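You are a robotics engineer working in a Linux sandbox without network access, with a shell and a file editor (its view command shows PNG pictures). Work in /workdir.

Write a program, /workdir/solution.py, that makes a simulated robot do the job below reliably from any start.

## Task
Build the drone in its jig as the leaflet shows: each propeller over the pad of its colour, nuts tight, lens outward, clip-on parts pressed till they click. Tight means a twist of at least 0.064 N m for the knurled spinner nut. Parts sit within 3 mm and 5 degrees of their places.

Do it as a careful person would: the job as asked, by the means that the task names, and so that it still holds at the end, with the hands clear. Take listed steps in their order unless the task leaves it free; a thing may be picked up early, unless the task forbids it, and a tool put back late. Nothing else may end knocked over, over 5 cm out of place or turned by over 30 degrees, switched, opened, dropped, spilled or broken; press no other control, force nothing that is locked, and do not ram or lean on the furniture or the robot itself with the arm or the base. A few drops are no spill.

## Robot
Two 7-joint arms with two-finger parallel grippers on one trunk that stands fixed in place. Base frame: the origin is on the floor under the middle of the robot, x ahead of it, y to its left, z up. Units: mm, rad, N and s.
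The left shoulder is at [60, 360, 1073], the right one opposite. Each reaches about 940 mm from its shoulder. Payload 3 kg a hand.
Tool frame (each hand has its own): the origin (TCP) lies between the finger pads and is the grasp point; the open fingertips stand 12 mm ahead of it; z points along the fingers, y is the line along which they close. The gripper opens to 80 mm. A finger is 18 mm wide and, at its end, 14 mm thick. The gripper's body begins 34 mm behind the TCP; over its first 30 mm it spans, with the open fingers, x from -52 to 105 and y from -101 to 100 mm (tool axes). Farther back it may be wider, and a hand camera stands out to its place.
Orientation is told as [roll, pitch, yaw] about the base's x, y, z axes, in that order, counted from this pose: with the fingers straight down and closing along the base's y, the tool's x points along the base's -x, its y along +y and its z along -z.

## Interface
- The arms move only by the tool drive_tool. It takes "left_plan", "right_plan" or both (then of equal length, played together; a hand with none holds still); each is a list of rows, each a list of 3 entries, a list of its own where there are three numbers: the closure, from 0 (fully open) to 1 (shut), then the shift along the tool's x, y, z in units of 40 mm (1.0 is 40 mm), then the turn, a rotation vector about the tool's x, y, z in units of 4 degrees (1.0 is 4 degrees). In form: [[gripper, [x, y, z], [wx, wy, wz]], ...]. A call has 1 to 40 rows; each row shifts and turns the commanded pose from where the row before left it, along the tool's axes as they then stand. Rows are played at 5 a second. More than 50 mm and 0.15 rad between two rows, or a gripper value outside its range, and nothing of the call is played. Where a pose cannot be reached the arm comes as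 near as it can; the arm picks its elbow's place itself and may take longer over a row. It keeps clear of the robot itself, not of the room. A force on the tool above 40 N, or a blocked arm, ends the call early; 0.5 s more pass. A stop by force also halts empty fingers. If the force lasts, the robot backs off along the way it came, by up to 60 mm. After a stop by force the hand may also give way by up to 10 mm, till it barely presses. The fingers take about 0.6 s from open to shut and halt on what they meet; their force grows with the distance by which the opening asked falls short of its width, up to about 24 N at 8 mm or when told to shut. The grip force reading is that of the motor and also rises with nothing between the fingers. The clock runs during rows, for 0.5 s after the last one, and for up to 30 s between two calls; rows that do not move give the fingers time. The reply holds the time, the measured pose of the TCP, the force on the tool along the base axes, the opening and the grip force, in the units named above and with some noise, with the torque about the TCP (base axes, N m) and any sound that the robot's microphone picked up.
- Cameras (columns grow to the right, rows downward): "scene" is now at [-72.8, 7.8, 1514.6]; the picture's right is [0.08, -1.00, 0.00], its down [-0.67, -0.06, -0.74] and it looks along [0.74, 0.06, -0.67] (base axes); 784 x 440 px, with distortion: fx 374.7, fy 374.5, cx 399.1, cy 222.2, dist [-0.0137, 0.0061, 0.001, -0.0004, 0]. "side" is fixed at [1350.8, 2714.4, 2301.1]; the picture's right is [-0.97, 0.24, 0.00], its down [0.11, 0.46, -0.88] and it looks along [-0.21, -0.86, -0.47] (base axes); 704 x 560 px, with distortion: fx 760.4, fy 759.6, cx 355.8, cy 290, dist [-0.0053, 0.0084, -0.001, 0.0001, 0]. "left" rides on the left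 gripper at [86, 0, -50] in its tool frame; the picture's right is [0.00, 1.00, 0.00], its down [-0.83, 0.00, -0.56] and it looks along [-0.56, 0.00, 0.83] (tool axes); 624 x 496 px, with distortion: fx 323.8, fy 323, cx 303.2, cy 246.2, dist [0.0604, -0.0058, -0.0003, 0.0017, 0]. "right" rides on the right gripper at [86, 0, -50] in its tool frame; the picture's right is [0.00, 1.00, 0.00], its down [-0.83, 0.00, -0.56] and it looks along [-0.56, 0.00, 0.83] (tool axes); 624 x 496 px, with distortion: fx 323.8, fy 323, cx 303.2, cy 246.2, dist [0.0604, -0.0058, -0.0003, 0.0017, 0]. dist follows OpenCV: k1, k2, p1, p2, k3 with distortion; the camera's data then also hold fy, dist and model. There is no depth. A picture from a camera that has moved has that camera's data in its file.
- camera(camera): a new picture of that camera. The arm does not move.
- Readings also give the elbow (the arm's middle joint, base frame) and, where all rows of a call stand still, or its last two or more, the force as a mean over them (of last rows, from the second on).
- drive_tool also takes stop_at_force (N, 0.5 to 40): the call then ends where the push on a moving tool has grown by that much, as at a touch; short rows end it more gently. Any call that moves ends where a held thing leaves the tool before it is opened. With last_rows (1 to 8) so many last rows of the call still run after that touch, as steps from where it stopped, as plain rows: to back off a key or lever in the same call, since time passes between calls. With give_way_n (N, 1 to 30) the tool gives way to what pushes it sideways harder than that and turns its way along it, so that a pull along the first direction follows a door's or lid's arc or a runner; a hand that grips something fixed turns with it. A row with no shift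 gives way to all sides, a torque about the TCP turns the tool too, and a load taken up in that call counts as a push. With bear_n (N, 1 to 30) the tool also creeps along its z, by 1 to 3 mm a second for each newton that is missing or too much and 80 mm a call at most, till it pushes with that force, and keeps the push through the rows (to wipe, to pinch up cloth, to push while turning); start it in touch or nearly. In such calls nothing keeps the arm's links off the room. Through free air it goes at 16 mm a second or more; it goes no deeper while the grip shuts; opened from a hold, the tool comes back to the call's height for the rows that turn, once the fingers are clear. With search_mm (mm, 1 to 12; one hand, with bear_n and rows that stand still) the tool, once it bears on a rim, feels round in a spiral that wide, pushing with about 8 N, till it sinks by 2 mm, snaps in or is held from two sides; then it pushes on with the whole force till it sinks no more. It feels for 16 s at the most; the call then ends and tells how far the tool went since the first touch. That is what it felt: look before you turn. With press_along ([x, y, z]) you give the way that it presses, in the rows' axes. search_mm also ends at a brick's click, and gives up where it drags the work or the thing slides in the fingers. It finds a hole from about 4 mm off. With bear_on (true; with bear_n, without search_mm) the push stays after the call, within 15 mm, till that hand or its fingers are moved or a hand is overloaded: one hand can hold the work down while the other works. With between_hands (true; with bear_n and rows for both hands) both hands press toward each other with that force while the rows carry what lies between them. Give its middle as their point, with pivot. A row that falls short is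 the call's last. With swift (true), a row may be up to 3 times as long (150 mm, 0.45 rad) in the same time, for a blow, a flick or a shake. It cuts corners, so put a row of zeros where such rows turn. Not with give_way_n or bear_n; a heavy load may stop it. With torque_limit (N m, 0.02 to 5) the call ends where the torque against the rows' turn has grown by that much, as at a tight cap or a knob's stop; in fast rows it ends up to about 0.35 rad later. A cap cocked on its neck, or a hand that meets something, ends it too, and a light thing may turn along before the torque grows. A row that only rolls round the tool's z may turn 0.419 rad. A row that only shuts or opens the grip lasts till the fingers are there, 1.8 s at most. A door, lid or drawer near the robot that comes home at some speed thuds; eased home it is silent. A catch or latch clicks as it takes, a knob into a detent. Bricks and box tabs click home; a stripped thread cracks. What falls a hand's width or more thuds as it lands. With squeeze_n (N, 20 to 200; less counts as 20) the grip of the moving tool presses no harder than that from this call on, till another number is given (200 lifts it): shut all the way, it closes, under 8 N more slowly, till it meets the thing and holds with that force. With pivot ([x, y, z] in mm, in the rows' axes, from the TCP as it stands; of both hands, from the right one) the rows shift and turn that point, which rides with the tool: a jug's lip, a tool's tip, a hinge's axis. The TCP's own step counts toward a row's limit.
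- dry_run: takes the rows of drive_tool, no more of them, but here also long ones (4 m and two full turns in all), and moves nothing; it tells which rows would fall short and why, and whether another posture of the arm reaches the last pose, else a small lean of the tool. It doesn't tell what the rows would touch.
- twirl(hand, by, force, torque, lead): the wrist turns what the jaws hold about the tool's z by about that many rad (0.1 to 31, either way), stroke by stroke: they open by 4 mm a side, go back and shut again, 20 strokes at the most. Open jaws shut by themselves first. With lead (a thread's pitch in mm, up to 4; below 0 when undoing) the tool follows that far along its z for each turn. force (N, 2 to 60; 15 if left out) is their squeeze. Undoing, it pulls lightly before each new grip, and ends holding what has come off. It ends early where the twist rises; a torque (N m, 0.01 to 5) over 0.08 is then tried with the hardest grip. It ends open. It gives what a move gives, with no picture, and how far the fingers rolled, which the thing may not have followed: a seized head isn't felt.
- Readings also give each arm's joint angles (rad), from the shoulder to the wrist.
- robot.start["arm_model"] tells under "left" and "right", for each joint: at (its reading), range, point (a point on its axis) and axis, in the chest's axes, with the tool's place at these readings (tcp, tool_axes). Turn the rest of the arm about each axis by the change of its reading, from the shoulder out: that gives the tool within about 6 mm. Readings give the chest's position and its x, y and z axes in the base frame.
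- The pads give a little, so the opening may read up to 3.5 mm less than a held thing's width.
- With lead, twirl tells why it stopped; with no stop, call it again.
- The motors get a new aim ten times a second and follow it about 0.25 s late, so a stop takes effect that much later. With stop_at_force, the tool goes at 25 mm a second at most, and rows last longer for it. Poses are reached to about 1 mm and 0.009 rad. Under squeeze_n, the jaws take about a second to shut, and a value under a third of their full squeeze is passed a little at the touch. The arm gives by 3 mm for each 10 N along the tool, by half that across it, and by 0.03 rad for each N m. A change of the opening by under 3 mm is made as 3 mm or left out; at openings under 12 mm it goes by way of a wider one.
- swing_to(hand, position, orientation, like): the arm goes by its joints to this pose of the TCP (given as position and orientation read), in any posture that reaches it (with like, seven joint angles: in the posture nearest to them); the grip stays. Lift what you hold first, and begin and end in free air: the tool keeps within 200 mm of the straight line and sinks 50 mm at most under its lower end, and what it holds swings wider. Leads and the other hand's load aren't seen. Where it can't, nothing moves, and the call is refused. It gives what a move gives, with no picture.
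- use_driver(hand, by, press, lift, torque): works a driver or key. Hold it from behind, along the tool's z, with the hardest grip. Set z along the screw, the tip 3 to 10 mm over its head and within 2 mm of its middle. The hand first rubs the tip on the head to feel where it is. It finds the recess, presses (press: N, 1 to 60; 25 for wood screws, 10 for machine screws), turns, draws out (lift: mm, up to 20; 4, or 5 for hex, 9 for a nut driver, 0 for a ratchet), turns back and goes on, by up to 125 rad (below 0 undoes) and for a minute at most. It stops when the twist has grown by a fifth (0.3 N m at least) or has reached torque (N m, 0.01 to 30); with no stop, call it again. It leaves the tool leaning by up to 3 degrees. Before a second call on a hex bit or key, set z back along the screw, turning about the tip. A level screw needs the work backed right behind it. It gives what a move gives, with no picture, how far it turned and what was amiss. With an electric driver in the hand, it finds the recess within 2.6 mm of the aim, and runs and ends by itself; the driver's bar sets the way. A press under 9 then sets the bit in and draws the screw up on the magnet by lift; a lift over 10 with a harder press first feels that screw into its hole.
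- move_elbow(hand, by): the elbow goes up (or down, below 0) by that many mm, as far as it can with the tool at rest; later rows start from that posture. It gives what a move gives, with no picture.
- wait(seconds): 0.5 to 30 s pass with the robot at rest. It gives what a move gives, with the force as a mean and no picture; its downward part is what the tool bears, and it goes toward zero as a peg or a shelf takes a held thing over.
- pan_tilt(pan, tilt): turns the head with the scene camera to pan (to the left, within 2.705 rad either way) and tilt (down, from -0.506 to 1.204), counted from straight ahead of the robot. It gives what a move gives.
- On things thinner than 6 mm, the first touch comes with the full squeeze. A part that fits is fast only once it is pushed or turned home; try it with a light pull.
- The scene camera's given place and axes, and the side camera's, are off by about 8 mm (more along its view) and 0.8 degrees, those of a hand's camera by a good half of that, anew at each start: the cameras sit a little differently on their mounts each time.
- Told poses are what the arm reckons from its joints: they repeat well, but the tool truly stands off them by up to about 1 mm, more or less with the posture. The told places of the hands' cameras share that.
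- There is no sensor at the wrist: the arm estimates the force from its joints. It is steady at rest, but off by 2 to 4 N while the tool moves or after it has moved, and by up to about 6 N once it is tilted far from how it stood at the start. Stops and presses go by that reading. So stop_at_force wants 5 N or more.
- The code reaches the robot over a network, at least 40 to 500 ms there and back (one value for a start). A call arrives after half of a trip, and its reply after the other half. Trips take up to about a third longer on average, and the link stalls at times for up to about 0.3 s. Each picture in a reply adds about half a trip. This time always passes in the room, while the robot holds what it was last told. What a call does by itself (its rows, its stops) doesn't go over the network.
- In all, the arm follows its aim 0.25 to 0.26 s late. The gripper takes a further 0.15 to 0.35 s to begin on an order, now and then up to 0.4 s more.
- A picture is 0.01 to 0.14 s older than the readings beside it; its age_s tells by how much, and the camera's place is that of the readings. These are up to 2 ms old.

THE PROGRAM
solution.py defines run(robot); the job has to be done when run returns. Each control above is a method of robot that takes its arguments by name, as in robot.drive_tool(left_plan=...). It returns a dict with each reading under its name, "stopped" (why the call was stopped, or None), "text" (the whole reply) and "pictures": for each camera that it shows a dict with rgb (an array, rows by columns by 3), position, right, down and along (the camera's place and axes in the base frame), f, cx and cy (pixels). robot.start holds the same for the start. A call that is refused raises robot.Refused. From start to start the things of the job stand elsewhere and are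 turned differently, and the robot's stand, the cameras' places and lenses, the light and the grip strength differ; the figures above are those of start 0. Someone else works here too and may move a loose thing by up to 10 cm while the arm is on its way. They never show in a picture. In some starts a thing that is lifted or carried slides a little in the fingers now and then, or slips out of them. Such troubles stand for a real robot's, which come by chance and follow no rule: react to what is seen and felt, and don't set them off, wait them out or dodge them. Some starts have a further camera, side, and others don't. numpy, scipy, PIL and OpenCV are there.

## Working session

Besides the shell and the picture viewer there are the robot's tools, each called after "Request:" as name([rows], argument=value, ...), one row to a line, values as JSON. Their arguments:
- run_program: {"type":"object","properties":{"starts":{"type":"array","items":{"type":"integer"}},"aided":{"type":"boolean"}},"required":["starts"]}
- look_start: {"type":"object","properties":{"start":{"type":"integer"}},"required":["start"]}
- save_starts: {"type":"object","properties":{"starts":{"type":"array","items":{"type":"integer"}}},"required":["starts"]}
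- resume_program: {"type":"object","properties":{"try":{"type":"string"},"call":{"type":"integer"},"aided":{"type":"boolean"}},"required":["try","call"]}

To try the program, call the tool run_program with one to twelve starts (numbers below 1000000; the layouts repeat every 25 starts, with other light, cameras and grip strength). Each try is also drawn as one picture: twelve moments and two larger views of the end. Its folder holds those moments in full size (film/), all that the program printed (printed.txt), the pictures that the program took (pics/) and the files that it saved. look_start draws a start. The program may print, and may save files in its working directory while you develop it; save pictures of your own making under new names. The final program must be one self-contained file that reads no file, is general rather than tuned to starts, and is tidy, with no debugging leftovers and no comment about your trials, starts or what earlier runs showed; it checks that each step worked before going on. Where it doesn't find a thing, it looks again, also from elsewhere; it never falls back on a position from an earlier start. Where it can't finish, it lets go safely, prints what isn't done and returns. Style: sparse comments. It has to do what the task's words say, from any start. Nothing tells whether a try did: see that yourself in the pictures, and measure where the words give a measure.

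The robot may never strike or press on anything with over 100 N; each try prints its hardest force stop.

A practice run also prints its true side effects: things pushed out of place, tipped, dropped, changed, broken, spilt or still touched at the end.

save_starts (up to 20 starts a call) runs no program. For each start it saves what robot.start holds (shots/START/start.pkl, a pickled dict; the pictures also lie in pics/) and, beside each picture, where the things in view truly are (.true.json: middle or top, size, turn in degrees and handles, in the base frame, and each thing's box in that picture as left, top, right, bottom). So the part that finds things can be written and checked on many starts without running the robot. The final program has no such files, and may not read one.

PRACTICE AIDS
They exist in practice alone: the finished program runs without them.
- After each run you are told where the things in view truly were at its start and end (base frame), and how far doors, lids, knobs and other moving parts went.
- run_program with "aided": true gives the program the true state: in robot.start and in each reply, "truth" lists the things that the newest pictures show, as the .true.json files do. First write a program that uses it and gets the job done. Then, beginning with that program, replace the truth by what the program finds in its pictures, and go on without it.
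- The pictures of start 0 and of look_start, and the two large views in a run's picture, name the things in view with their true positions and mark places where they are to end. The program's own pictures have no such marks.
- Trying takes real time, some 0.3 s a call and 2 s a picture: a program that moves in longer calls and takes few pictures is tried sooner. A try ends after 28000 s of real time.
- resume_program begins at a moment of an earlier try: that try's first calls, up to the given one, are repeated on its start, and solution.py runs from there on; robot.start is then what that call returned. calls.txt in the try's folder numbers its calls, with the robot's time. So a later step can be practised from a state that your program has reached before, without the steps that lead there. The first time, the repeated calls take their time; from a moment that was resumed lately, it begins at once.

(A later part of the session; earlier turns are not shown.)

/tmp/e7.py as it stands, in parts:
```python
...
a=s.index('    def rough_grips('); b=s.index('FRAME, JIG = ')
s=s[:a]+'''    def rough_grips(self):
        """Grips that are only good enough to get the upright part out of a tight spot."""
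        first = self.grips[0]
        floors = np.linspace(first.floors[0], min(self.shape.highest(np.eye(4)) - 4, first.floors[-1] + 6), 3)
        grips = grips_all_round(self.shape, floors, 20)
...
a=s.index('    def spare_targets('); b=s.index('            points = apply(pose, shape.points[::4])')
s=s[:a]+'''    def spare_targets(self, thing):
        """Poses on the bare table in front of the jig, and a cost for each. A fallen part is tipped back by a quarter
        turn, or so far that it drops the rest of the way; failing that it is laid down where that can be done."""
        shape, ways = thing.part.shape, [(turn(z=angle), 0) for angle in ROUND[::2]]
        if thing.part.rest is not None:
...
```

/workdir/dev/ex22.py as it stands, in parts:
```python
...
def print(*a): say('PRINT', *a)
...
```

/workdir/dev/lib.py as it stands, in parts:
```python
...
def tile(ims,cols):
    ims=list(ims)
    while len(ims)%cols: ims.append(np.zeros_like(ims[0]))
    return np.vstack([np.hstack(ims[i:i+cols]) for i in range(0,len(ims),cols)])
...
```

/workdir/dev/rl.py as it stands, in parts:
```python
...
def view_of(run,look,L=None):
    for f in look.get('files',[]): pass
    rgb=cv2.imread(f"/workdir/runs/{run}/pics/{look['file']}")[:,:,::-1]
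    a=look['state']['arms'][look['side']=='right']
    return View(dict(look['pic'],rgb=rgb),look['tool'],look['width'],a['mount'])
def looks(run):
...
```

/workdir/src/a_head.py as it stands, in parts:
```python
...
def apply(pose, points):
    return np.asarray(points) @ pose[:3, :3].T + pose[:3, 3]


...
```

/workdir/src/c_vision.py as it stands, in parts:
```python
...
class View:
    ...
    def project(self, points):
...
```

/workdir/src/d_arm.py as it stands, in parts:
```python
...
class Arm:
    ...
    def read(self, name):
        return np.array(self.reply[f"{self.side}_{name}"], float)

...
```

```bash
cd /workdir && cat dev/debug.py dev/rl.py dev/t23.py dev/ex22.py dev/seg.sh dev/show.py dev/sub.py dev/drops.py
```

```text
# ================================================================ development only
import sys, pickle, time, base64, zlib, traceback, os
np.set_printoptions(precision=2, suppress=True, linewidth=200)
LOG = dict(looks=[], states=[]); COUNT = [0]; JOB = [None]; CLOCK = [0]
RESUME = None
STOP_AFTER = None
_print = print
OUT = sys.stdout if 'M0' in globals() else open('log.txt', 'w')
def say(*a): _print(f'[{COUNT[0]:4d} {CLOCK[0]:6.0f}]', *a, flush=True, file=OUT)
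def print(*a):
    say('PRINT', *a)
    if OUT is not sys.stdout: _print(f'[{COUNT[0]}]', *a)
def six(a, b): return np.r_[(inv(a) @ b)[:3, 3], turn_between(a, b)]
def wsix(a, b): return np.r_[(b - a)[:3, 3], a[:3, :3] @ turn_between(a, b)]
def code(part):
    if part.rest is None: return part.kind
    tip = tilt_of(part.rest); return (part.kind, round(float(tip)), round(float(yaw_of(turn(y=-tip) @ part.rest))))
def decode(c): return PARTS[c] if isinstance(c, str) else PARTS[c[0]].fallen(*c[1:])
def state(job):
    def carry(c): return c and dict(kind=code(c.thing.part), pose=c.thing.pose, grip=vars(c.grip), grasp=c.grasp, gripped=c.gripped, hold=c.hold, target=c.target)
    return dict(frame=job.frame, leaflet=job.leaflet, loose=[(code(t.part), t.pose, t.score, t.stray) for t in job.loose], pins=[(7.8 * (s is not PINS[0]), p) for s, p in job.pins],
                built={s.name: p for s, p in job.built.items()}, clicked=[s.name for s in job.clicked],
                arms=[dict(mount=a.mount, closure=a.closure, aim=a.aim, load=carry(a.load)) for a in job.arms])
def restore(job, s):
    named = {st.name: st for st in STEPS}
    job.frame, job.leaflet, job.pins = s['frame'], s['leaflet'], [(PINS[p[0]], p[1]) if isinstance(p, tuple) else (PINS[0], p) for p in s['pins']]
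    job.loose = [Thing(decode(t[0]), *t[1:]) for t in s['loose']]; job.built = {named[k]: p for k, p in s['built'].items()}; job.clicked = {named[k] for k in s['clicked']}
    for a, d in zip(job.arms, s['arms']):
        a.mount, a.closure, a.aim = d['mount'], d['closure'], d['aim']
        c = d['load']
        if c: t = Thing(decode(c['kind']), c['pose']); a.load = Carry(0, a, t, Grip(**c['grip']), c['grasp'], c.get('gripped', c['hold']), c['hold'], c['target'])
class Proxy:
    def __init__(s, robot): s.r = robot; s.start = robot.start; s.Refused = robot.Refused
    def __getattr__(s, name):
        def call(**k):
            COUNT[0] += 1
            r = getattr(s.r, name)(**k); CLOCK[0] = r.get('clock', CLOCK[0])
            if r.get('stopped') or r.get('heard'): say('    !', name, r.get('stopped'), r.get('heard'))
            if name == 'camera':
                p = r['pictures'][k['camera']]; LOG['last'] = {a: b for a, b in p.items() if a != 'rgb'}
            elif name != 'dry_run': LOG['call'] = COUNT[0]
            return r
        return call
def wrap_method(cls, name, after=None, before=None):
    f = getattr(cls, name)
    def g(self, *a, **k):
        pre = before(self, *a, **k) if before else None
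        r = f(self, *a, **k)
        if after: after(self, pre, r, *a, **k)
        return r
    g.__name__ = name; setattr(cls, name, g)
LAST = {}
_refine, _locate = refine, locate
def refine(*a, **k):
    r = _refine(*a, **k); LAST['refine'] = r; LAST['shares'] = LAST.get('shares', [])[-1:] + [round(r[1], 2)]; return r
def locate(*a, **k):
    r = _locate(*a, **k); LAST['locate'] = r; return r
def posture(arm, T):
    p = Posture(arm.sign, T[None]); return f"az{np.degrees(np.arctan2(T[1, 0], T[0, 0])):.0f} t{180 - tilt_of(T):.0f} W{p.stretch[0]:.0f} b{p.bend[0]:.0f} r{p.roll[0]:.0f} s{p.twist[0]:.0f}"
def on_look(arm, pre, v):
    LOG['looks'].append(dict(call=COUNT[0], joints=arm.read('joint angles'), side=arm.side, tool=v.tool, width=arm.width, pic=LOG['last'], state=state(JOB[0]), why=traceback.extract_stack()[-3].name))
wrap_method(Arm, 'look', on_look)
wrap_method(Job, 'follow', lambda j, pre, r, v, t: (distance(v.tool, pre) < 75 or t not in j.loose or distance(pre, t.pose) > 3) and say('  follow', t.kind, pre[:3, 3], wsix(pre, LAST['locate'][0]), round(LAST['locate'][1], 2), '' if t in j.loose else 'GONE'), lambda j, v, t: t.pose)
wrap_method(Job, 'follow_frame', lambda j, pre, r, *a: say('  frame', j.frame[:3, 3], round(yaw_of(j.frame), 2), LAST['shares'][-2:]))
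wrap_method(Job, 'follow_load', lambda j, pre, r, *a: say('  load', wsix(a[0].tool @ inv(a[1].gripped), r), LAST['shares']))
wrap_method(Job, 'sight_load', lambda j, pre, r, a: say('  sight', wsix(inv(j.frame) @ a.load.target, r), 'F', a.read('ft_force'), 'w', a.width))
wrap_method(Job, 'gauge', lambda j, pre, r, v, s: say('  gauge', s.name, wsix(s.seat, j.built[s]) if r else 'NOT SEEN', round(LAST['locate'][1], 2)))
wrap_method(Job, 'lower', lambda j, pre, r, a, g: say('  lower', r, 'off', (a.pose - g)[:3, 3], 'F', a.read('ft_force')))
wrap_method(Job, 'take', lambda j, pre, r, c: say('  took w', c.arm.width, 'grip', c.arm.read('grasp_force')), lambda j, c: say(' take', code(c.thing.part), c.arm.side, f'cost {c.cost:.1f} w{c.grip.width}', c.thing.pose[:3, 3], posture(c.arm, c.thing.pose @ c.grasp), '->', posture(c.arm, c.target @ c.hold)))
wrap_method(Job, 'take_stock', lambda j, pre, r: say('  stock', [(t.kind, round(float(t.score), 2)) for t in j.loose], 'missing', dict(j.missing())))
wrap_method(Job, 'candidates', lambda j, pre, r, v, parts, *a: any(p.rest is not None for p in parts) and say('  cands', [(code(t.part), round(float(t.score), 2), *t.middle[:2].round().tolist()) for t in r[:5]]))
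wrap_method(Job, "second_look", lambda j, pre, r, v, rivals: say("  second", code(r.part), round(float(r.score), 2), (inv(j.frame) @ r.pose)[:3, 3], "yaw", round(yaw_of(r.pose)), "tilt", round(tilt_of(r.pose), 1)))
wrap_method(Job, 'set_aside', lambda j, pre, r, a: say('  set aside', posture(a, a.aim)))
wrap_method(Job, 'hold_down', lambda j, pre, r, a: say('  hold_down', a.side, posture(a, a.pose), 'sep', separation(a, a.pose[None], j.other(a)), 'w', a.width, 'lag', round(a.lag, 1), a.read('ft_force')))
wrap_method(Job, 'press_home', None, lambda j, s: say(' PRESS_HOME', s.name))
_sweep = plan_sweep
def plan_sweep(arms, relief, p, angle):
    r = _sweep(arms, relief, p, angle); say('  sweep', round(angle, 1), r[0] and (r[0].side, r[1][0][:3, 3], posture(r[0], r[1][0]), r[1][-1][:3, 3])); return r
wrap_method(Job, 'recover', None, lambda j: say(' RECOVER', [(a.side, a.pose[:3, 3], a.width, a.read('joint angles')) for a in j.arms]))
wrap_method(Job, 'get_bearings', lambda j, pre, r: say(' bearings', j.frame[:3, 3], [six(TOLD_CAMERA, a.mount) for a in j.arms], j.leaflet[:3, 3]))
wrap_method(Arm, 'raise_elbow', lambda a, pre, r: abs(pre[2]) > 0.6 and say('  ELBOW', a.side, pre, a.read('joint angles')), lambda a: a.read('joint angles'))
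PRESS = []
wrap_method(Arm, 'push', lambda a, pre, r, *b, **k: PRESS.append(f"{a.pose[2, 3]:.1f}/{a.read('ft_force')[2]:.0f}"))
wrap_method(Job, 'press', lambda j, pre, r, a, s, c: say('  press', s in j.clicked, ' '.join(PRESS)), lambda j, *a: PRESS.clear())
_strokes = plan_strokes
def plan_strokes(*a):
    r = _strokes(*a); say('  strokes', r[0].side, r[1], wrap(r[2][0]), r[2][0] - r[2][-1], len(r[2]) - 1); return r
SKIP = [None]
_persist = Job.persist
def persist(j, action, *a):
    if a and isinstance(a[0], Step):
        name = f'{action.__name__} {a[0].name}'
        if SKIP[0] and name != SKIP[0]: return
        SKIP[0] = None
        if name == STOP_AFTER: raise SystemExit
        say('==', name, f'real {time.time() - LOG["t0"]:.0f} cpu {time.process_time():.0f}')
        LOG['states'].append(dict(call=LOG.get('call'), step=name, state=state(j)))
        pickle.dump(LOG, open('log.pkl', 'wb'))
    def traced(*a):
        try: return action(*a)
        except Exception as e:
            if not isinstance(e, Trouble): say('CRASH', traceback.format_exc()[-900:])
            raise
    return _persist(j, traced, *a)
Job.persist = persist
wrap_method(Job, '__init__', lambda j, *a: JOB.__setitem__(0, j))
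_run = run
def run(robot):
    LOG['t0'] = time.time()
    if RESUME:
        s = pickle.loads(zlib.decompress(base64.b64decode(RESUME)))
        Job.get_bearings = lambda j: restore(j, s['state'])
        Job.take_stock = lambda j: None
        SKIP[0] = s['step']; COUNT[0] = s['call']
    try: _run(Proxy(robot))
    except SystemExit: pass
    except Exception: print(traceback.format_exc()[-1500:])
    finally:
        say('end', f'real {time.time() - LOG["t0"]:.0f} cpu {time.process_time():.0f}'); pickle.dump(LOG, open('log.pkl', 'wb'))
exec(open('/workdir/dev/lib.py').read())
import os
class FakeArm: pass
def runlog(run):
    L=pickle.load(open(f'/workdir/runs/{run}/log.pkl','rb'))
    fs=sorted((f for f in os.listdir(f'/workdir/runs/{run}/pics') if f.endswith('.png') and not f.startswith('000_')),key=lambda f:int(f.split('_')[0]))
    # keep camera-call pictures only
    L['files']=fs
    return L
def view_of(run,look,L=None):
    for f in look.get('files',[]): pass
    rgb=cv2.imread(f"/workdir/runs/{run}/pics/{look['file']}")[:,:,::-1]
    a=look['state']['arms'][look['side']=='right']
    return View(dict(look['pic'],rgb=rgb),look['tool'],look['width'],a['mount'])
def looks(run):
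    L=runlog(run); fs=L['files']
    pos={}
    for f in fs:
        j=json.load(open(f'/workdir/runs/{run}/pics/{f[:-4]}.json')); pos[f]=np.array(j['position'])
    k=0
    for l in L['looks']:
        while not (l['side'] in fs[k] and np.abs(pos[fs[k]]-np.array(l['pic']['position'])).max()<.11): k+=1
        l['file']=fs[k]; k+=1
    return L['looks']
class R0:
    start={f'{s}_{k}':v for s in('left','right') for k,v in dict(position=[0,0,0],orientation=[0,0,0],grip_width=80).items()}
def decode(c): return PARTS[c] if isinstance(c, str) else FALLEN[c[0]][c[1]] if len(c) == 2 else PARTS[c[0]].fallen(*c[1:])
def job_of(s):
    job=Job(R0); named={st.name:st for st in STEPS}
    job.frame,job.leaflet,job.pins=s['frame'],s['leaflet'],[(PINS[p[0]], p[1]) if isinstance(p, tuple) else (PINS[0], p) for p in s['pins']]
    job.loose=[Thing(decode(t[0]),*t[1:]) for t in s['loose']]; job.built={named[k]:p for k,p in s['built'].items()}; job.clicked={named[k] for k in s['clicked']}
    for a,d in zip(job.arms,s['arms']):
        a.mount,a.closure,a.aim=d['mount'],d['closure'],d['aim']; c=d['load']
        if c: t=Thing(decode(c['kind']),c['pose']); a.load=Carry(0,a,t,Grip(**c['grip']) if isinstance(c['grip'],dict) else t.part.grips[c['grip']],c['grasp'], c.get('gripped', c['hold']), c['hold'],c['target'])
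    return job
exec(open('/workdir/dev/rl.py').read())
def show(j,step,things):
    t=time.time(); c,d=j.plan_fetch(step,things)
    if not c.arm: print('  none',round(time.time()-t)); return
    def po(T): return f"az{np.degrees(np.arctan2(T[1,0],T[0,0])):.0f} t{180-tilt_of(T):.0f}{'+' if T[2,0]>0 else '-'}"
    R=c.target@(c.thing.part.rest if c.thing.part.rest is not None else np.eye(4))
    print('  ',c.thing.kind,c.arm.side,f'cost {c.cost:.0f} w{c.grip.width:.0f} back',c.grip.backs,po(c.thing.pose@c.grasp),'->',po(c.target@c.hold),'ends tip',round(tilt_of(R)),d,f'{time.time()-t:.0f}s')
for run,call,step in (('021_start19',97,STEPS[3]),('021_start17',234,PROPELLERS[0])):
    L=looks(run); l=[l for l in L if l['call']==call][0]; j=job_of(l['state']); v=view_of(run,l)
    t=time.time(); found=j.candidates(v,[p for k in j.missing() for p in [PARTS[k],*FALLEN[k]]],True); print(run,[(f.kind,f.part.rest is not None and round(tilt_of(f.part.rest)),round(f.score,2),f.middle.round()) for f in found[:4]],time.time()-t)
    second=view_of(run,[l for l in L if l['call']==(103 if '19' in run else 426)][0]); j.look_down=lambda *a:second
    th=j.second_look(v,[f for f in found if np.linalg.norm(f.middle-found[0].middle)<20]); print(th.score,th.pose[:3,3],tilt_of(th.pose),th.part.rest is not None and tilt_of(th.part.rest))
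    j.loose.append(th); show(j,step,[th])

# practice drops: the fingers open in mid-carry
import random
DROP = dict(armed=False)
_move = Arm.move
def print(*a): say('PRINT', *a)
def move(arm, *poses, **k):
    if DROP['armed'] and arm.load and len(poses) > 4:
        DROP['armed'] = False
        rows = arm.rows(poses); n = RNG.randint(1, max(min(9, len(rows) - 5), 1))
        opened = 1 - (arm.width + 8) / 80; tilt = 180 - tilt_of(arm.pose); spin = RNG.random() < 0.6 and (tilt < 29 or Posture(arm.sign, arm.pose[None]).stretch[0] < 650)
        if spin:
            wy = 1.7 if tilt < 29 else -1.4
            arm.drive(rows[:max(n, 2)] + [[g, [0, 0, -0.1], [0, wy, 0]] for g in (1, 1, opened, opened)])
        else:
            arm.drive(rows[:n] + [[opened, *r[1:]] for r in rows[n:n + 3]])
        arm.aim = arm.pose; arm.grip(0)
        say('  DROPPED', code(arm.load.thing.part), 'spin' * bool(spin), 'row', n, 'of', len(rows), (inv(JOB[0].frame) @ arm.pose)[:3, 3])
        raise Trouble('practice drop')
    return _move(arm, *poses, **k)
Arm.move = move
RNG = random.Random()
def _run(robot):
    RNG.seed(int(sum(robot.start['left_position']) * 10) + int(robot.start['pictures']['left']['rgb'].sum()))
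    job = Job(robot); failed = []
    job.persist(job.get_bearings); job.persist(job.take_stock)
    for step in STEPS:
        if step.kind == 'antenna':
            for nut in NUTS[2:]:
                with contextlib.suppress(Trouble): job.persist(job.tighten, nut)
        DROP['armed'] = RNG.random() < CHANCE[step.kind.split()[-1]]
        try: job.persist(job.install, step)
        except Trouble:
            say('FAILED', step.name); failed.append(step.name)
            with contextlib.suppress(Trouble): job.recover()
            if len(failed) > 1: break
    _print('failed', failed)
    for arm in job.arms: job.park(arm)
ATTEMPTS = 5
CHANCE = dict(board=.4, camera=.6, canopy=.6, battery=.6, motor=.35, propeller=.4, nut=.4, antenna=.7, puck=.7)
#!/bin/bash
# seg.sh START FROMCALL N
awk -v c=$2 '{n=substr($0,2,4)+0} n>=c' /workdir/runs/${RUN:-024}_start$1/log.txt | grep 'take \|PRINT\|second\|set aside\|DROPPED\|GONE\|lower F\|took\|==' | sed -E 's/ W[0-9]+ b[0-9]+ r-?[0-9]+ s[0-9]+//g; s/([0-9]\.[0-9])[0-9]+ \[/\1 [/; s/^\[ *([0-9]+) +[0-9]+\] */\1 /' | tr -s ' ' | cut -c1-140 | head -$3
exec(open('/workdir/dev/rl.py').read())
# show.py run call call ... [-m]: pictures of looks (with the known bodies drawn if -m)
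run=sys.argv[1]; calls=[int(a) for a in sys.argv[2:] if a[0]!='-']; ims=[]
L=looks(run)
for c in calls:
    l=min(L,key=lambda l:abs(l['call']-c)); v=view_of(run,l); items=[]
    if '-m' in sys.argv and l['state']['frame'] is not None:
        j=job_of(l['state']); a=j.arms[l['side']=='right']; B=j.bodies()
        if a.load: B.append((a.load.thing.part.shape,v.tool@inv(a.load.hold)))
        items=[(s,p,[b for b in B if b[1] is not p]) for s,p in B if s not in (LEAFLET,JIG)]
    sc=2 if len(calls)==1 else 1.5 if len(calls)<=4 else 1
    im=draw(v,items,sc); cv2.putText(im,f"{l['call']} {l['side']} {l['why']}",(5,20),0,.6,(255,0,255),2); ims.append(im)
cv2.imwrite('/workdir/v/a.png',tile(ims,1 if len(ims)==1 else 2 if len(ims)<=4 else 3))
def sub(f,a,b,n=1):
    f='/workdir/'+f; s=open(f).read(); assert s.count(a)>=1,(f,a); open(f,'w').write(s.replace(a,b,n))
import glob,re,sys,collections
tot=bad=0
for f in sorted(glob.glob(f'/workdir/runs/{sys.argv[1]}_start*/log.txt')):
    text=open(f).read(); out=[]
    for part in re.split(r'(?m)^(?=\[ *\d+ +\d+\] == )',text)[1:]:
        name=re.search(r'== (.*) real',part)[1].replace('install ',''); d=re.search(r'\[ *(\d+) +\d+\] +DROPPED .*?(spin)? row (\d+) of \d+ \[(.*)\]',part)
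        fail='FAILED' in part
        if d or fail:
            t=re.findall(r'(?m)^\[ *\d+ +(\d+)\]',part); tot+=bool(d); bad+=bool(d) and fail
            why=collections.Counter(m[:46] for m in re.findall(r'PRINT (.*)\.',part) if 'practice' not in m)
            if fail or len(sys.argv)>2: print(f.split('/')[-2][-7:],name.ljust(21),*( [d[1],'S' if d[2] else '-','r'+d[3],[round(float(x)) for x in d[4].split()]] if d else ['nodrop']),'FAIL' if fail else 'ok',int(t[-1])-int(t[0]),dict(why))
print(tot,bad)
```

```bash
cd /workdir && cat dev/lib.py | head -40; dev/seg.sh 65 80 14; echo; dev/seg.sh 70 485 24
```

```text
import sys,pickle,json,glob,time,collections
np_src=''.join(open(f).read() for f in sorted(glob.glob('/workdir/src/*.py')))
exec(compile(np_src,'sol','exec'))
np.set_printoptions(precision=2,suppress=True,linewidth=170)
def draw(v,items,sc=1.5,col=None):
    im=cv2.resize(np.clip(v.rgb[:,:,::-1],0,255).astype(np.uint8),None,fx=sc,fy=sc,interpolation=cv2.INTER_CUBIC)
    for it in items:
        shape,pose,others=it[:3]
        m=Match(v,shape,pose,others,2); e=m.errors(v,pose); px=v.project(apply(pose,m.points))
        for p,ee,w in zip(px,e,m.weight):
            cv2.circle(im,tuple(np.round(((p+.5)*sc-.5)*8).astype(int).tolist()),6,(0,255,0) if abs(ee)<.7 and w>.15 else (0,0,255),-1,cv2.LINE_AA,3)
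        if len(it)>3: cv2.putText(im,it[3],tuple((v.project(pose[:3,3])*sc+[8,-8]).astype(int).tolist()),0,.45,(255,0,255),1,cv2.LINE_AA)
    return im
def tile(ims,cols):
    ims=list(ims)
    while len(ims)%cols: ims.append(np.zeros_like(ims[0]))
    return np.vstack([np.hstack(ims[i:i+cols]) for i in range(0,len(ims),cols)])
def six(a,b):
    d=inv(a)@b; return np.r_[d[:3,3],turn_between(a,b)]
KIND={'motor':'motor','propeller':'orange propeller','power board':'power board','flight board':'flight board','knurled spinner nut':'nut','nose camera':'nose camera','canopy':'canopy','flight battery':'battery','position puck':'puck','tail aerial':'antenna'}
def truth(n):
    out={}
    for f in glob.glob(f'/workdir/shots/{n}/pics/*.true.json'):
        for t in json.load(open(f))['things']: out[(t['name'],tuple(t['centre']))]=t
    return list(out.values())
def layout(n):
    out=[]
    for t in truth(n):
        P=shift(*t['centre'][:2],t['foot_top_z'][0]+.3)@turn(z=t['yaw']+90); k=KIND[t['name']]
        if k=='nose camera': P=P@shift(4.65)
        out.append([k,P])
    pr=sorted([o for o in out if 'prop' in o[0]],key=lambda o:o[1][0,3]); pr[1][0]=pr[2][0]='teal propeller'
    ref=[o[1] for o in out if o[0]=='flight board'][0]; R0=shift(819.5,-196.2,748.3)@turn(z=6.8)
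    for k,p in (('battery',(904.5,-191.7)),('antenna',(887,-257)),('puck',(767.8,-264.9))):
        out.append([k,ref@inv(R0)@shift(*p,748.3)@turn(z=6.8)])
    return out
M0={'left': TOLD_CAMERA @ nudge([2.54, -2.18, 3.53, .15, -.06, .32]), 'right': TOLD_CAMERA @ nudge([4.6, 1.58, 1.0, .35, -.43, -.3])}
def load(*runs):
    V={}
    for r in runs:
84 took w 18.2 grip 36.0
86 DROPPED nose camera spin row 2 of 17 [-177.47 -344.59 87.54]
86 PRINT practice drop.
92 second ('nose camera', 90, -90) 0.4 [-141.67 -240.75 -33.72] yaw 156 tilt 0.0
92 take ('nose camera', 90, -90) right cost 98.2 w25.9 [ 628.72 -179.43 747.34] az-92 t0 -> az-67 t0
99 took w 20.2 grip 36.2
107 set aside az-67 t0
111 second ('nose camera', 90, -90) 0.5 [-163.81 2.35 -39.25] yaw -156 tilt 0.0
111 take ('nose camera', 90, -90) right cost 96.9 w33.0 [606.39 63.65 741.81] az-21 t10 -> az-45 t10
118 took w 31.9 grip 35.4
125 set aside az-45 t11
129 second ('nose camera', 90, -90) 0.4 [-201.66 4.13 -38.89] yaw -179 tilt 0.0
129 take ('nose camera', 90, -90) left cost 94.3 w33.0 [568.53 65.4 742.17] az-44 t0 -> az-45 t0
137 took w 26.8 grip 35.6

489 took w 14.4 grip 28.8
491 DROPPED nut row 6 of 38 [-75.01 158.49 72.25]
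491 PRINT practice drop.
497 second ('nut', 90, 0) 0.1 [ 50.69 66.73 -19.04] yaw 122 tilt 0.0
499 second ('nut', 31, -88) 0.0 [ -3.04 98.97 -39.3 ] yaw 88 tilt 0.0
503 second ('nut', 90, 0) 0.4 [-95.49 207.91 -33.01] yaw -79 tilt 0.0
503 take ('nut', 90, 0) left cost 73.9 w15.7 [675.95 270.52 748.34] az101 t0 -> az-0 t0
510 took w 14.6 grip 28.3
518 set aside az0 t1
522 second ('nut', 90, 0) 0.4 [-200.03 0.77 -39.21] yaw 180 tilt 0.0
522 take ('nut', 90, 0) right cost 25.2 w15.7 [570.43 63.89 742.14] az180 t19 -> az-40 t45
530 took w 13.7 grip 29.2
537 set aside az-40 t46
542 second nut 0.1 [-74.22 81.21 -39.25] yaw 0 tilt 0.0
544 second nut 0.3 [-205.14 5.72 -38.97] yaw 0 tilt 0.0
547 second ('nut', 101, 22) 0.2 [-72.06 -17.43 -10.5 ] yaw 91 tilt 0.0
552 second nut 0.0 [ -3.16 104.73 -39.25] yaw 0 tilt 0.0
556 second nut 0.3 [-205.59 5.91 -39.25] yaw 0 tilt 0.0
564 second nut 0.1 [ -2.56 96.81 -39.25] yaw 0 tilt 0.0
569 second ('nut', 90, 0) 0.2 [ 4.05 -102.72 -39.3 ] yaw 90 tilt 0.0
571 second nut 0.1 [-57.57 -85.58 -30.42] yaw 0 tilt 0.0
574 second ('nut', 90, 0) 0.1 [-40.57 37.32 -7.11] yaw -137 tilt 0.0
593 second ('nut', 90, 0) 0.1 [ 104.09 -405.99 -25.39] yaw 180 tilt 0.0
601 second ('nut', 90, 0) 0.1 [ 136.87 -419.38 -39.3 ] yaw 90 tilt 0.0
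```

```bash
cd /workdir && python3 dev/drops.py 024
```

```text
start50 canopy                111 - r5 [23, -51, 109] FAIL 1261 {'the canopy is out of reach': 4}
start50 far right motor       nodrop FAIL 471 {'the far right motor does not go on': 5}
start51 flight board          71 S r7 [12, -127, 74] FAIL 502 {'no flight board is to be seen': 4}
start51 nose camera           254 - r6 [-71, -104, 71] FAIL 581 {'no nose camera is to be seen': 4}
start53 near left motor       nodrop FAIL 145 {'the motor is out of reach': 5}
start53 near left propeller   nodrop FAIL 308 {'the near left propeller is not on its seat': 5}
start55 near right propeller  411 S r8 [-73, 146, 87] FAIL 586 {'no teal propeller is to be seen': 4}
start55 near left nut         nodrop FAIL 143 {'the nut is out of reach': 5}
start57 near left motor       nodrop FAIL 556 {'no motor is to be seen': 5}
start57 near left propeller   nodrop FAIL 706 {'the near left propeller is not on its seat': 5}
start59 far right motor       369 - r7 [16, -154, 72] FAIL 444 {'the motor is not where it was': 4}
start59 near right propeller  890 S r2 [-82, 273, 88] FAIL 674 {'no teal propeller is to be seen': 4}
start61 near left nut         nodrop FAIL 986 {'no nut is to be seen': 5}
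start63 near left nut         688 S r3 [-162, 0, 88] FAIL 694 {'the nut is out of reach': 3, 'no nut is to be seen': 1}
start65 nose camera           86 S r2 [-177, -345, 88] FAIL 1311 {'the nose camera is out of reach': 4}
start65 near left motor       nodrop FAIL 535 {'no motor is to be seen': 5}
start67 nose camera           104 - r7 [-78, -103, 71] FAIL 954 {'the fingers shut to 0 mm on the nose camera': 1, 'the nose camera is out of reach': 3}
start67 puck                  1307 - r9 [-19, -34, 72] FAIL 80 {'the puck is out of reach': 4}
start70 canopy                131 S r2 [98, -210, 121] FAIL 129 {'the canopy is out of reach': 4}
start70 near right nut        nodrop FAIL 606 {'the nut is out of reach': 5}
start73 canopy                93 S r2 [98, -180, 121] FAIL 167 {'the canopy is out of reach': 4}
start73 near left nut         512 S r8 [-110, 66, 88] FAIL 975 {'the nut is out of reach': 4}
69 13
```

```bash
cd /workdir && dev/seg.sh 70 600 40; python3 dev/show.py 024_start70 542 544 556 -m
```

```text
601 second ('nut', 90, 0) 0.1 [ 136.87 -419.38 -39.3 ] yaw 90 tilt 0.0
603 second ('nut', 90, 0) 0.1 [ 97.71 -422.45 -39.3 ] yaw 89 tilt 0.0
605 second ('nut', 90, 0) 0.0 [ 39.9 -423.65 -27.41] yaw 88 tilt 0.0
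608 second ('nut', 90, 0) 0.4 [220.05 188.94 -39.3 ] yaw -166 tilt 0.0
608 take nut left cost 12.9 w15.7 [799.21 243.14 748.27] az80 t15 -> az-10 t15
615 took w 14.7 grip 28.5
623 == install far right nut real 1990 cpu 366
623 take nut left cost 16.8 w15.7 [731.19 237.71 748.13] az-110 t37 -> az-20 t37
631 took w 14.4 grip 29.3
633 DROPPED nut row 9 of 42 [ -9.01 110.55 71.79]
633 PRINT practice drop.
640 second ('nut', 90, 0) 0.1 [-77.02 -77.4 -37.87] yaw 104 tilt 0.0
643 second ('nut', 90, 0) 0.2 [ 59.24 81.33 -34.33] yaw 61 tilt 0.0
647 second ('nut', 90, 0) 0.4 [ -7.98 206.46 -33.44] yaw 15 tilt 0.0
647 take ('nut', 90, 0) left cost 23.1 w15.7 [762.37 269.61 748.17] az15 t19 -> az40 t45
654 took w 14.4 grip 29.6
658 PRINT the left arm fell 12 mm short.
667 set aside az40 t45
673 second nut 0.2 [-205.63 -6.26 -39.25] yaw 0 tilt 0.0
675 second ('nut', 90, 0) 0.3 [-70.38 -79.94 -39.3 ] yaw 167 tilt 0.0
680 second ('nut', 90, 0) 0.1 [-73.25 16.75 16.47] yaw 179 tilt 0.0
682 second ('nut', 33, -85) 0.2 [-76.18 66.67 -37.7 ] yaw 84 tilt 0.0
685 second ('nut', 90, 0) 0.2 [-39.99 -40.06 -11.32] yaw 138 tilt 0.0
687 second nut 0.2 [-73.43 -26.52 -30.54] yaw 0 tilt 0.0
692 second nut 0.3 [-205.98 -4.7 -39.25] yaw 0 tilt 0.0
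694 second nut 0.3 [-178.68 46.85 -39.25] yaw 0 tilt 0.0
700 second nut 0.2 [-178.88 47.02 -39.25] yaw 0 tilt 0.0
707 second nut 0.0 [ 4.95 -104.72 -38.88] yaw 0 tilt 3.1
726 second ('nut', 90, 0) 0.1 [ 8.91 107.03 -31.72] yaw -164 tilt 0.0
728 second ('nut', 90, 0) 0.4 [197.53 363.41 -39.3 ] yaw 135 tilt 0.0
728 take nut left cost 17.0 w15.7 [870.12 246.73 748.36] az-60 t37 -> az-20 t37
736 took w 14.6 grip 28.9
745 == install near right nut real 2533 cpu 474
745 PRINT the nut is out of reach.
748 second ('nut', 33, -91) 0.2 [221.04 163.93 -39.3 ] yaw 91 tilt 0.0
750 second ('nut', 90, 0) 0.4 [216.56 227.35 -28.12] yaw 7 tilt 0.0
750 second ('nut', 83, -14) 0.5 [221.61 184.95 -39.3 ] yaw -165 tilt 0.0
750 PRINT the nut is out of reach.
754 second ('nut', 115, -2) 0.3 [197.95 364.34 -35.8 ] yaw 150 tilt 0.0
758 second ('nut', 90, 0) 0.1 [137.31 356.56 -38.53] yaw -177 tilt 4.2
```

View /workdir/v/a.png

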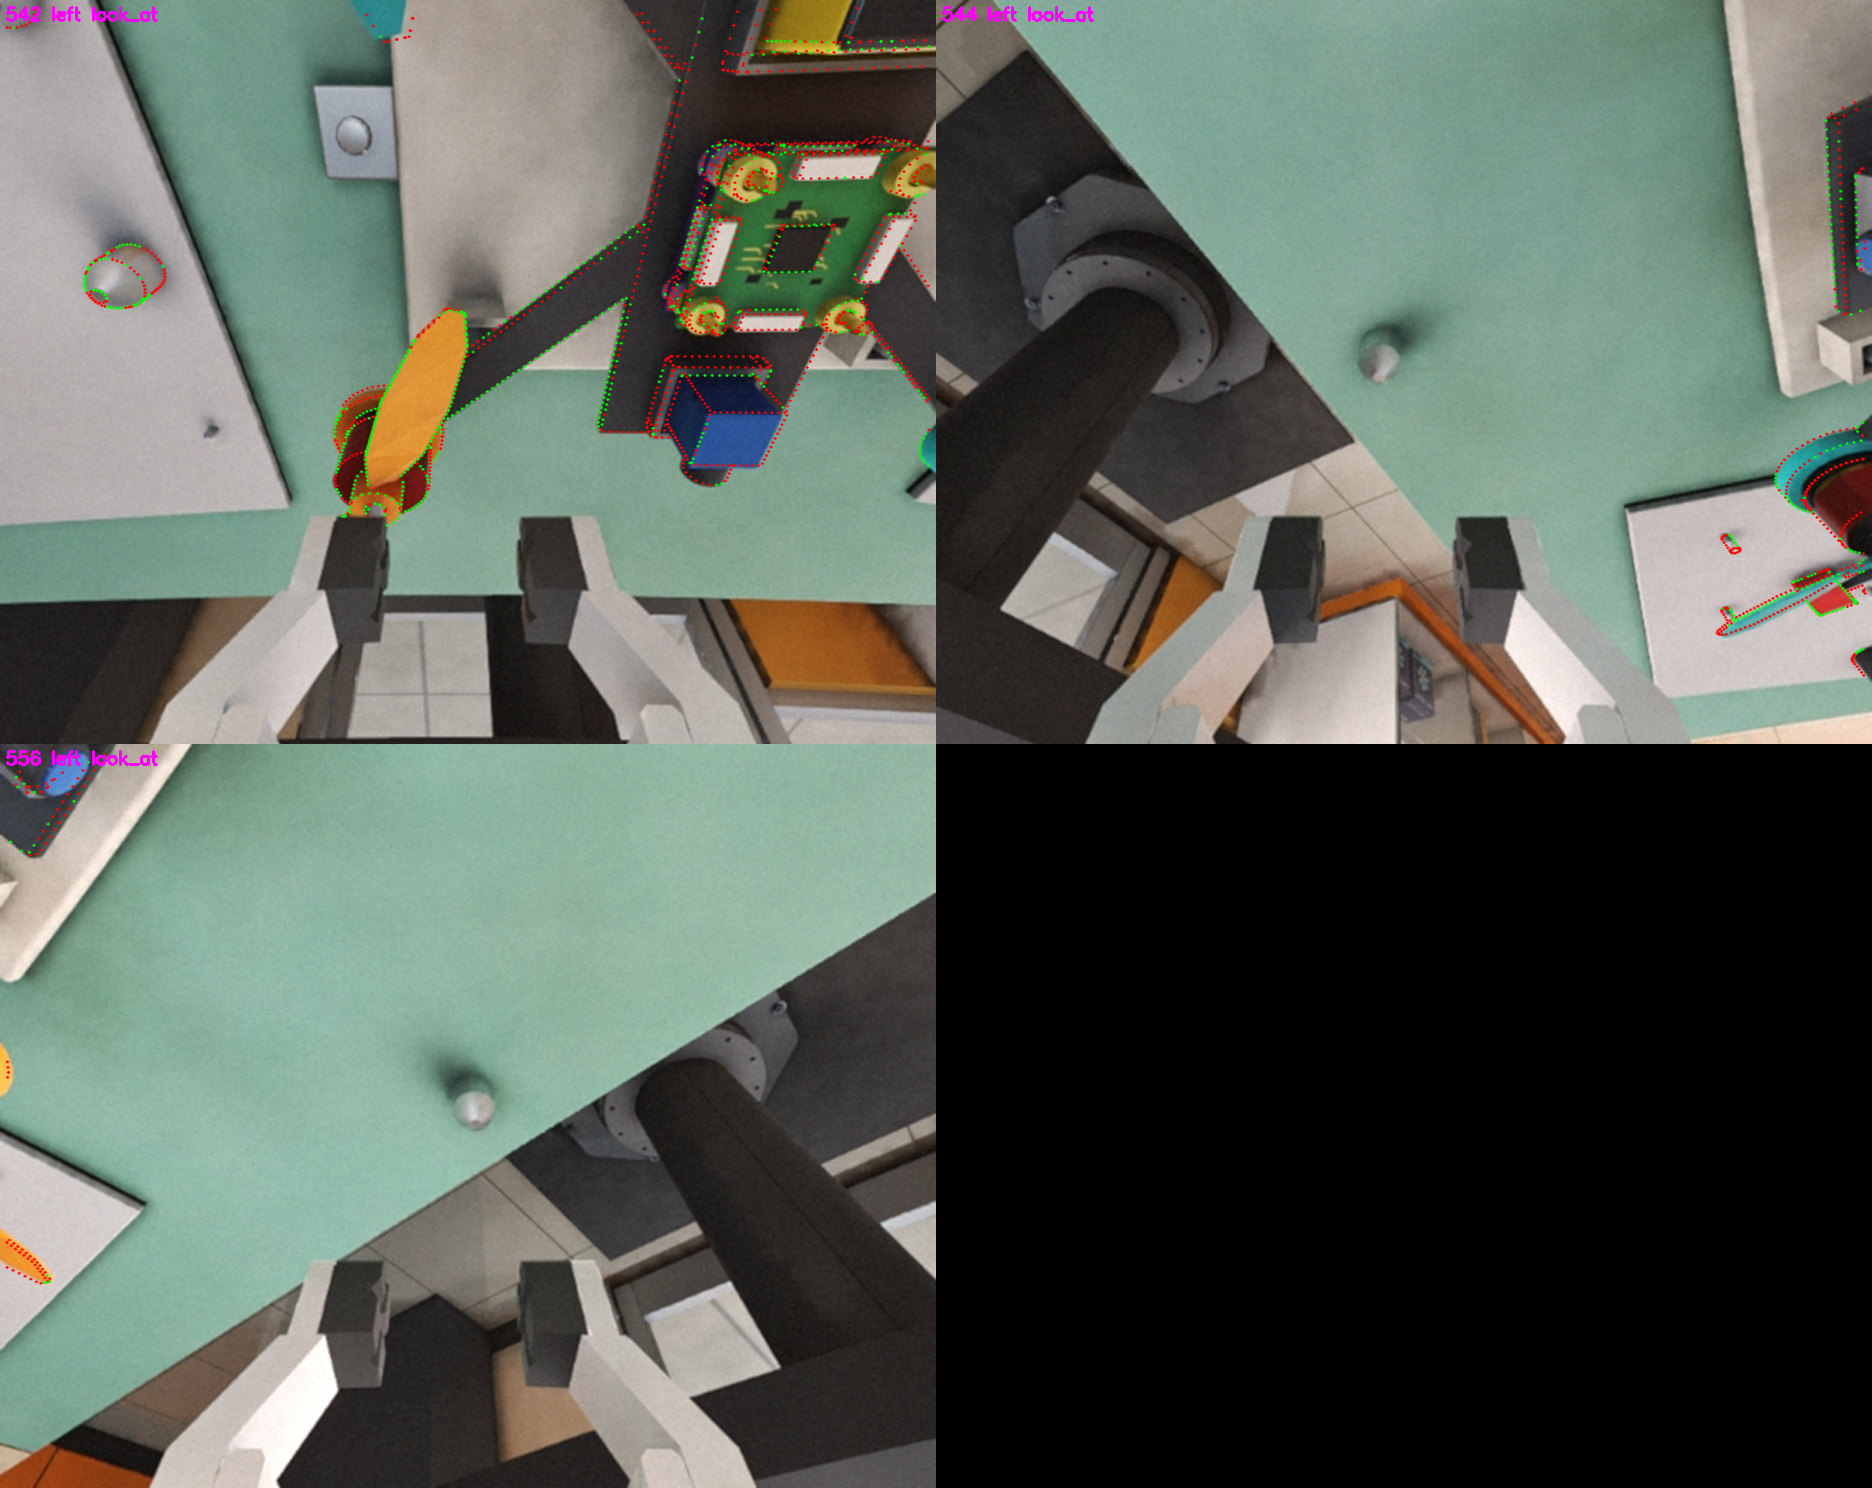

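```bash
cd /workdir && cat > dev/t26.py <<'E'
exec(open('/workdir/dev/rl.py').read())
import re,ast
rows=[]
for d in sorted(glob.glob('/workdir/runs/024_start*')):
    run=d.split('/')[-1]; L=looks(run)
    for line in open(d+'/log.txt'):
        m=re.match(r"\[ *(\d+) +\d+\] +second (\(.*?\)|[a-z ]+?) ([-0-9.]+) \[(.*)\] yaw (-?\d+) tilt ([0-9.]+)",line)
        if not m: continue
        c=int(m[1]); code=ast.literal_eval(m[2]) if m[2][0]=='(' else m[2]
        k=[i for i,l in enumerate(L) if l['call']<=c][-1]
        rows.append(dict(run=run,call=c,code=code,score=float(m[3]),at=np.array(m[4].split(),float),yaw=float(m[5]),k=k))
print(len(rows),collections.Counter((r['code'] if isinstance(r['code'],str) else r['code'][0]) for r in rows if r['score']>.215))
pickle.dump(rows,open('/workdir/dev/seconds.pkl','wb'))
sel=[r for r in rows if r['score']>.235 and 'nut' in str(r['code'])]
ims=[]; LL={}
for i,r in enumerate(sel):
    L=LL.get(r['run']) or LL.setdefault(r['run'],looks(r['run'])); l=L[r['k']]; v=view_of(r['run'],l)
    p=v.project(apply(l['state']['frame'],r['at']+[0,0,8])); im=cv2.getRectSubPix(v.rgb[:,:,::-1].astype(np.uint8),(120,120),tuple(p.tolist()))
    im=cv2.resize(im,(150,150)); cv2.putText(im,f"{i} {r['score']:.2f} {'U' if isinstance(r['code'],str) else r['code'][1]}",(2,12),0,.45,(255,0,255),1); cv2.putText(im,f"{r['run'][-2:]}/{r['call']} {r['at'][0]:.0f},{r['at'][1]:.0f}",(2,146),0,.4,(0,0,255),1); ims.append(im)
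print(len(ims)); cv2.imwrite('/workdir/v/a.png',tile(ims[:96],12))
E
OMP_NUM_THREADS=1 python3 dev/t26.py
```

```text
628 Counter({'nut': 96, 'nose camera': 74, 'motor': 44, 'canopy': 37, 'orange propeller': 17, 'antenna': 14, 'teal propeller': 9, 'power board': 8, 'flight board': 5, 'puck': 5, 'battery': 1})
88
```

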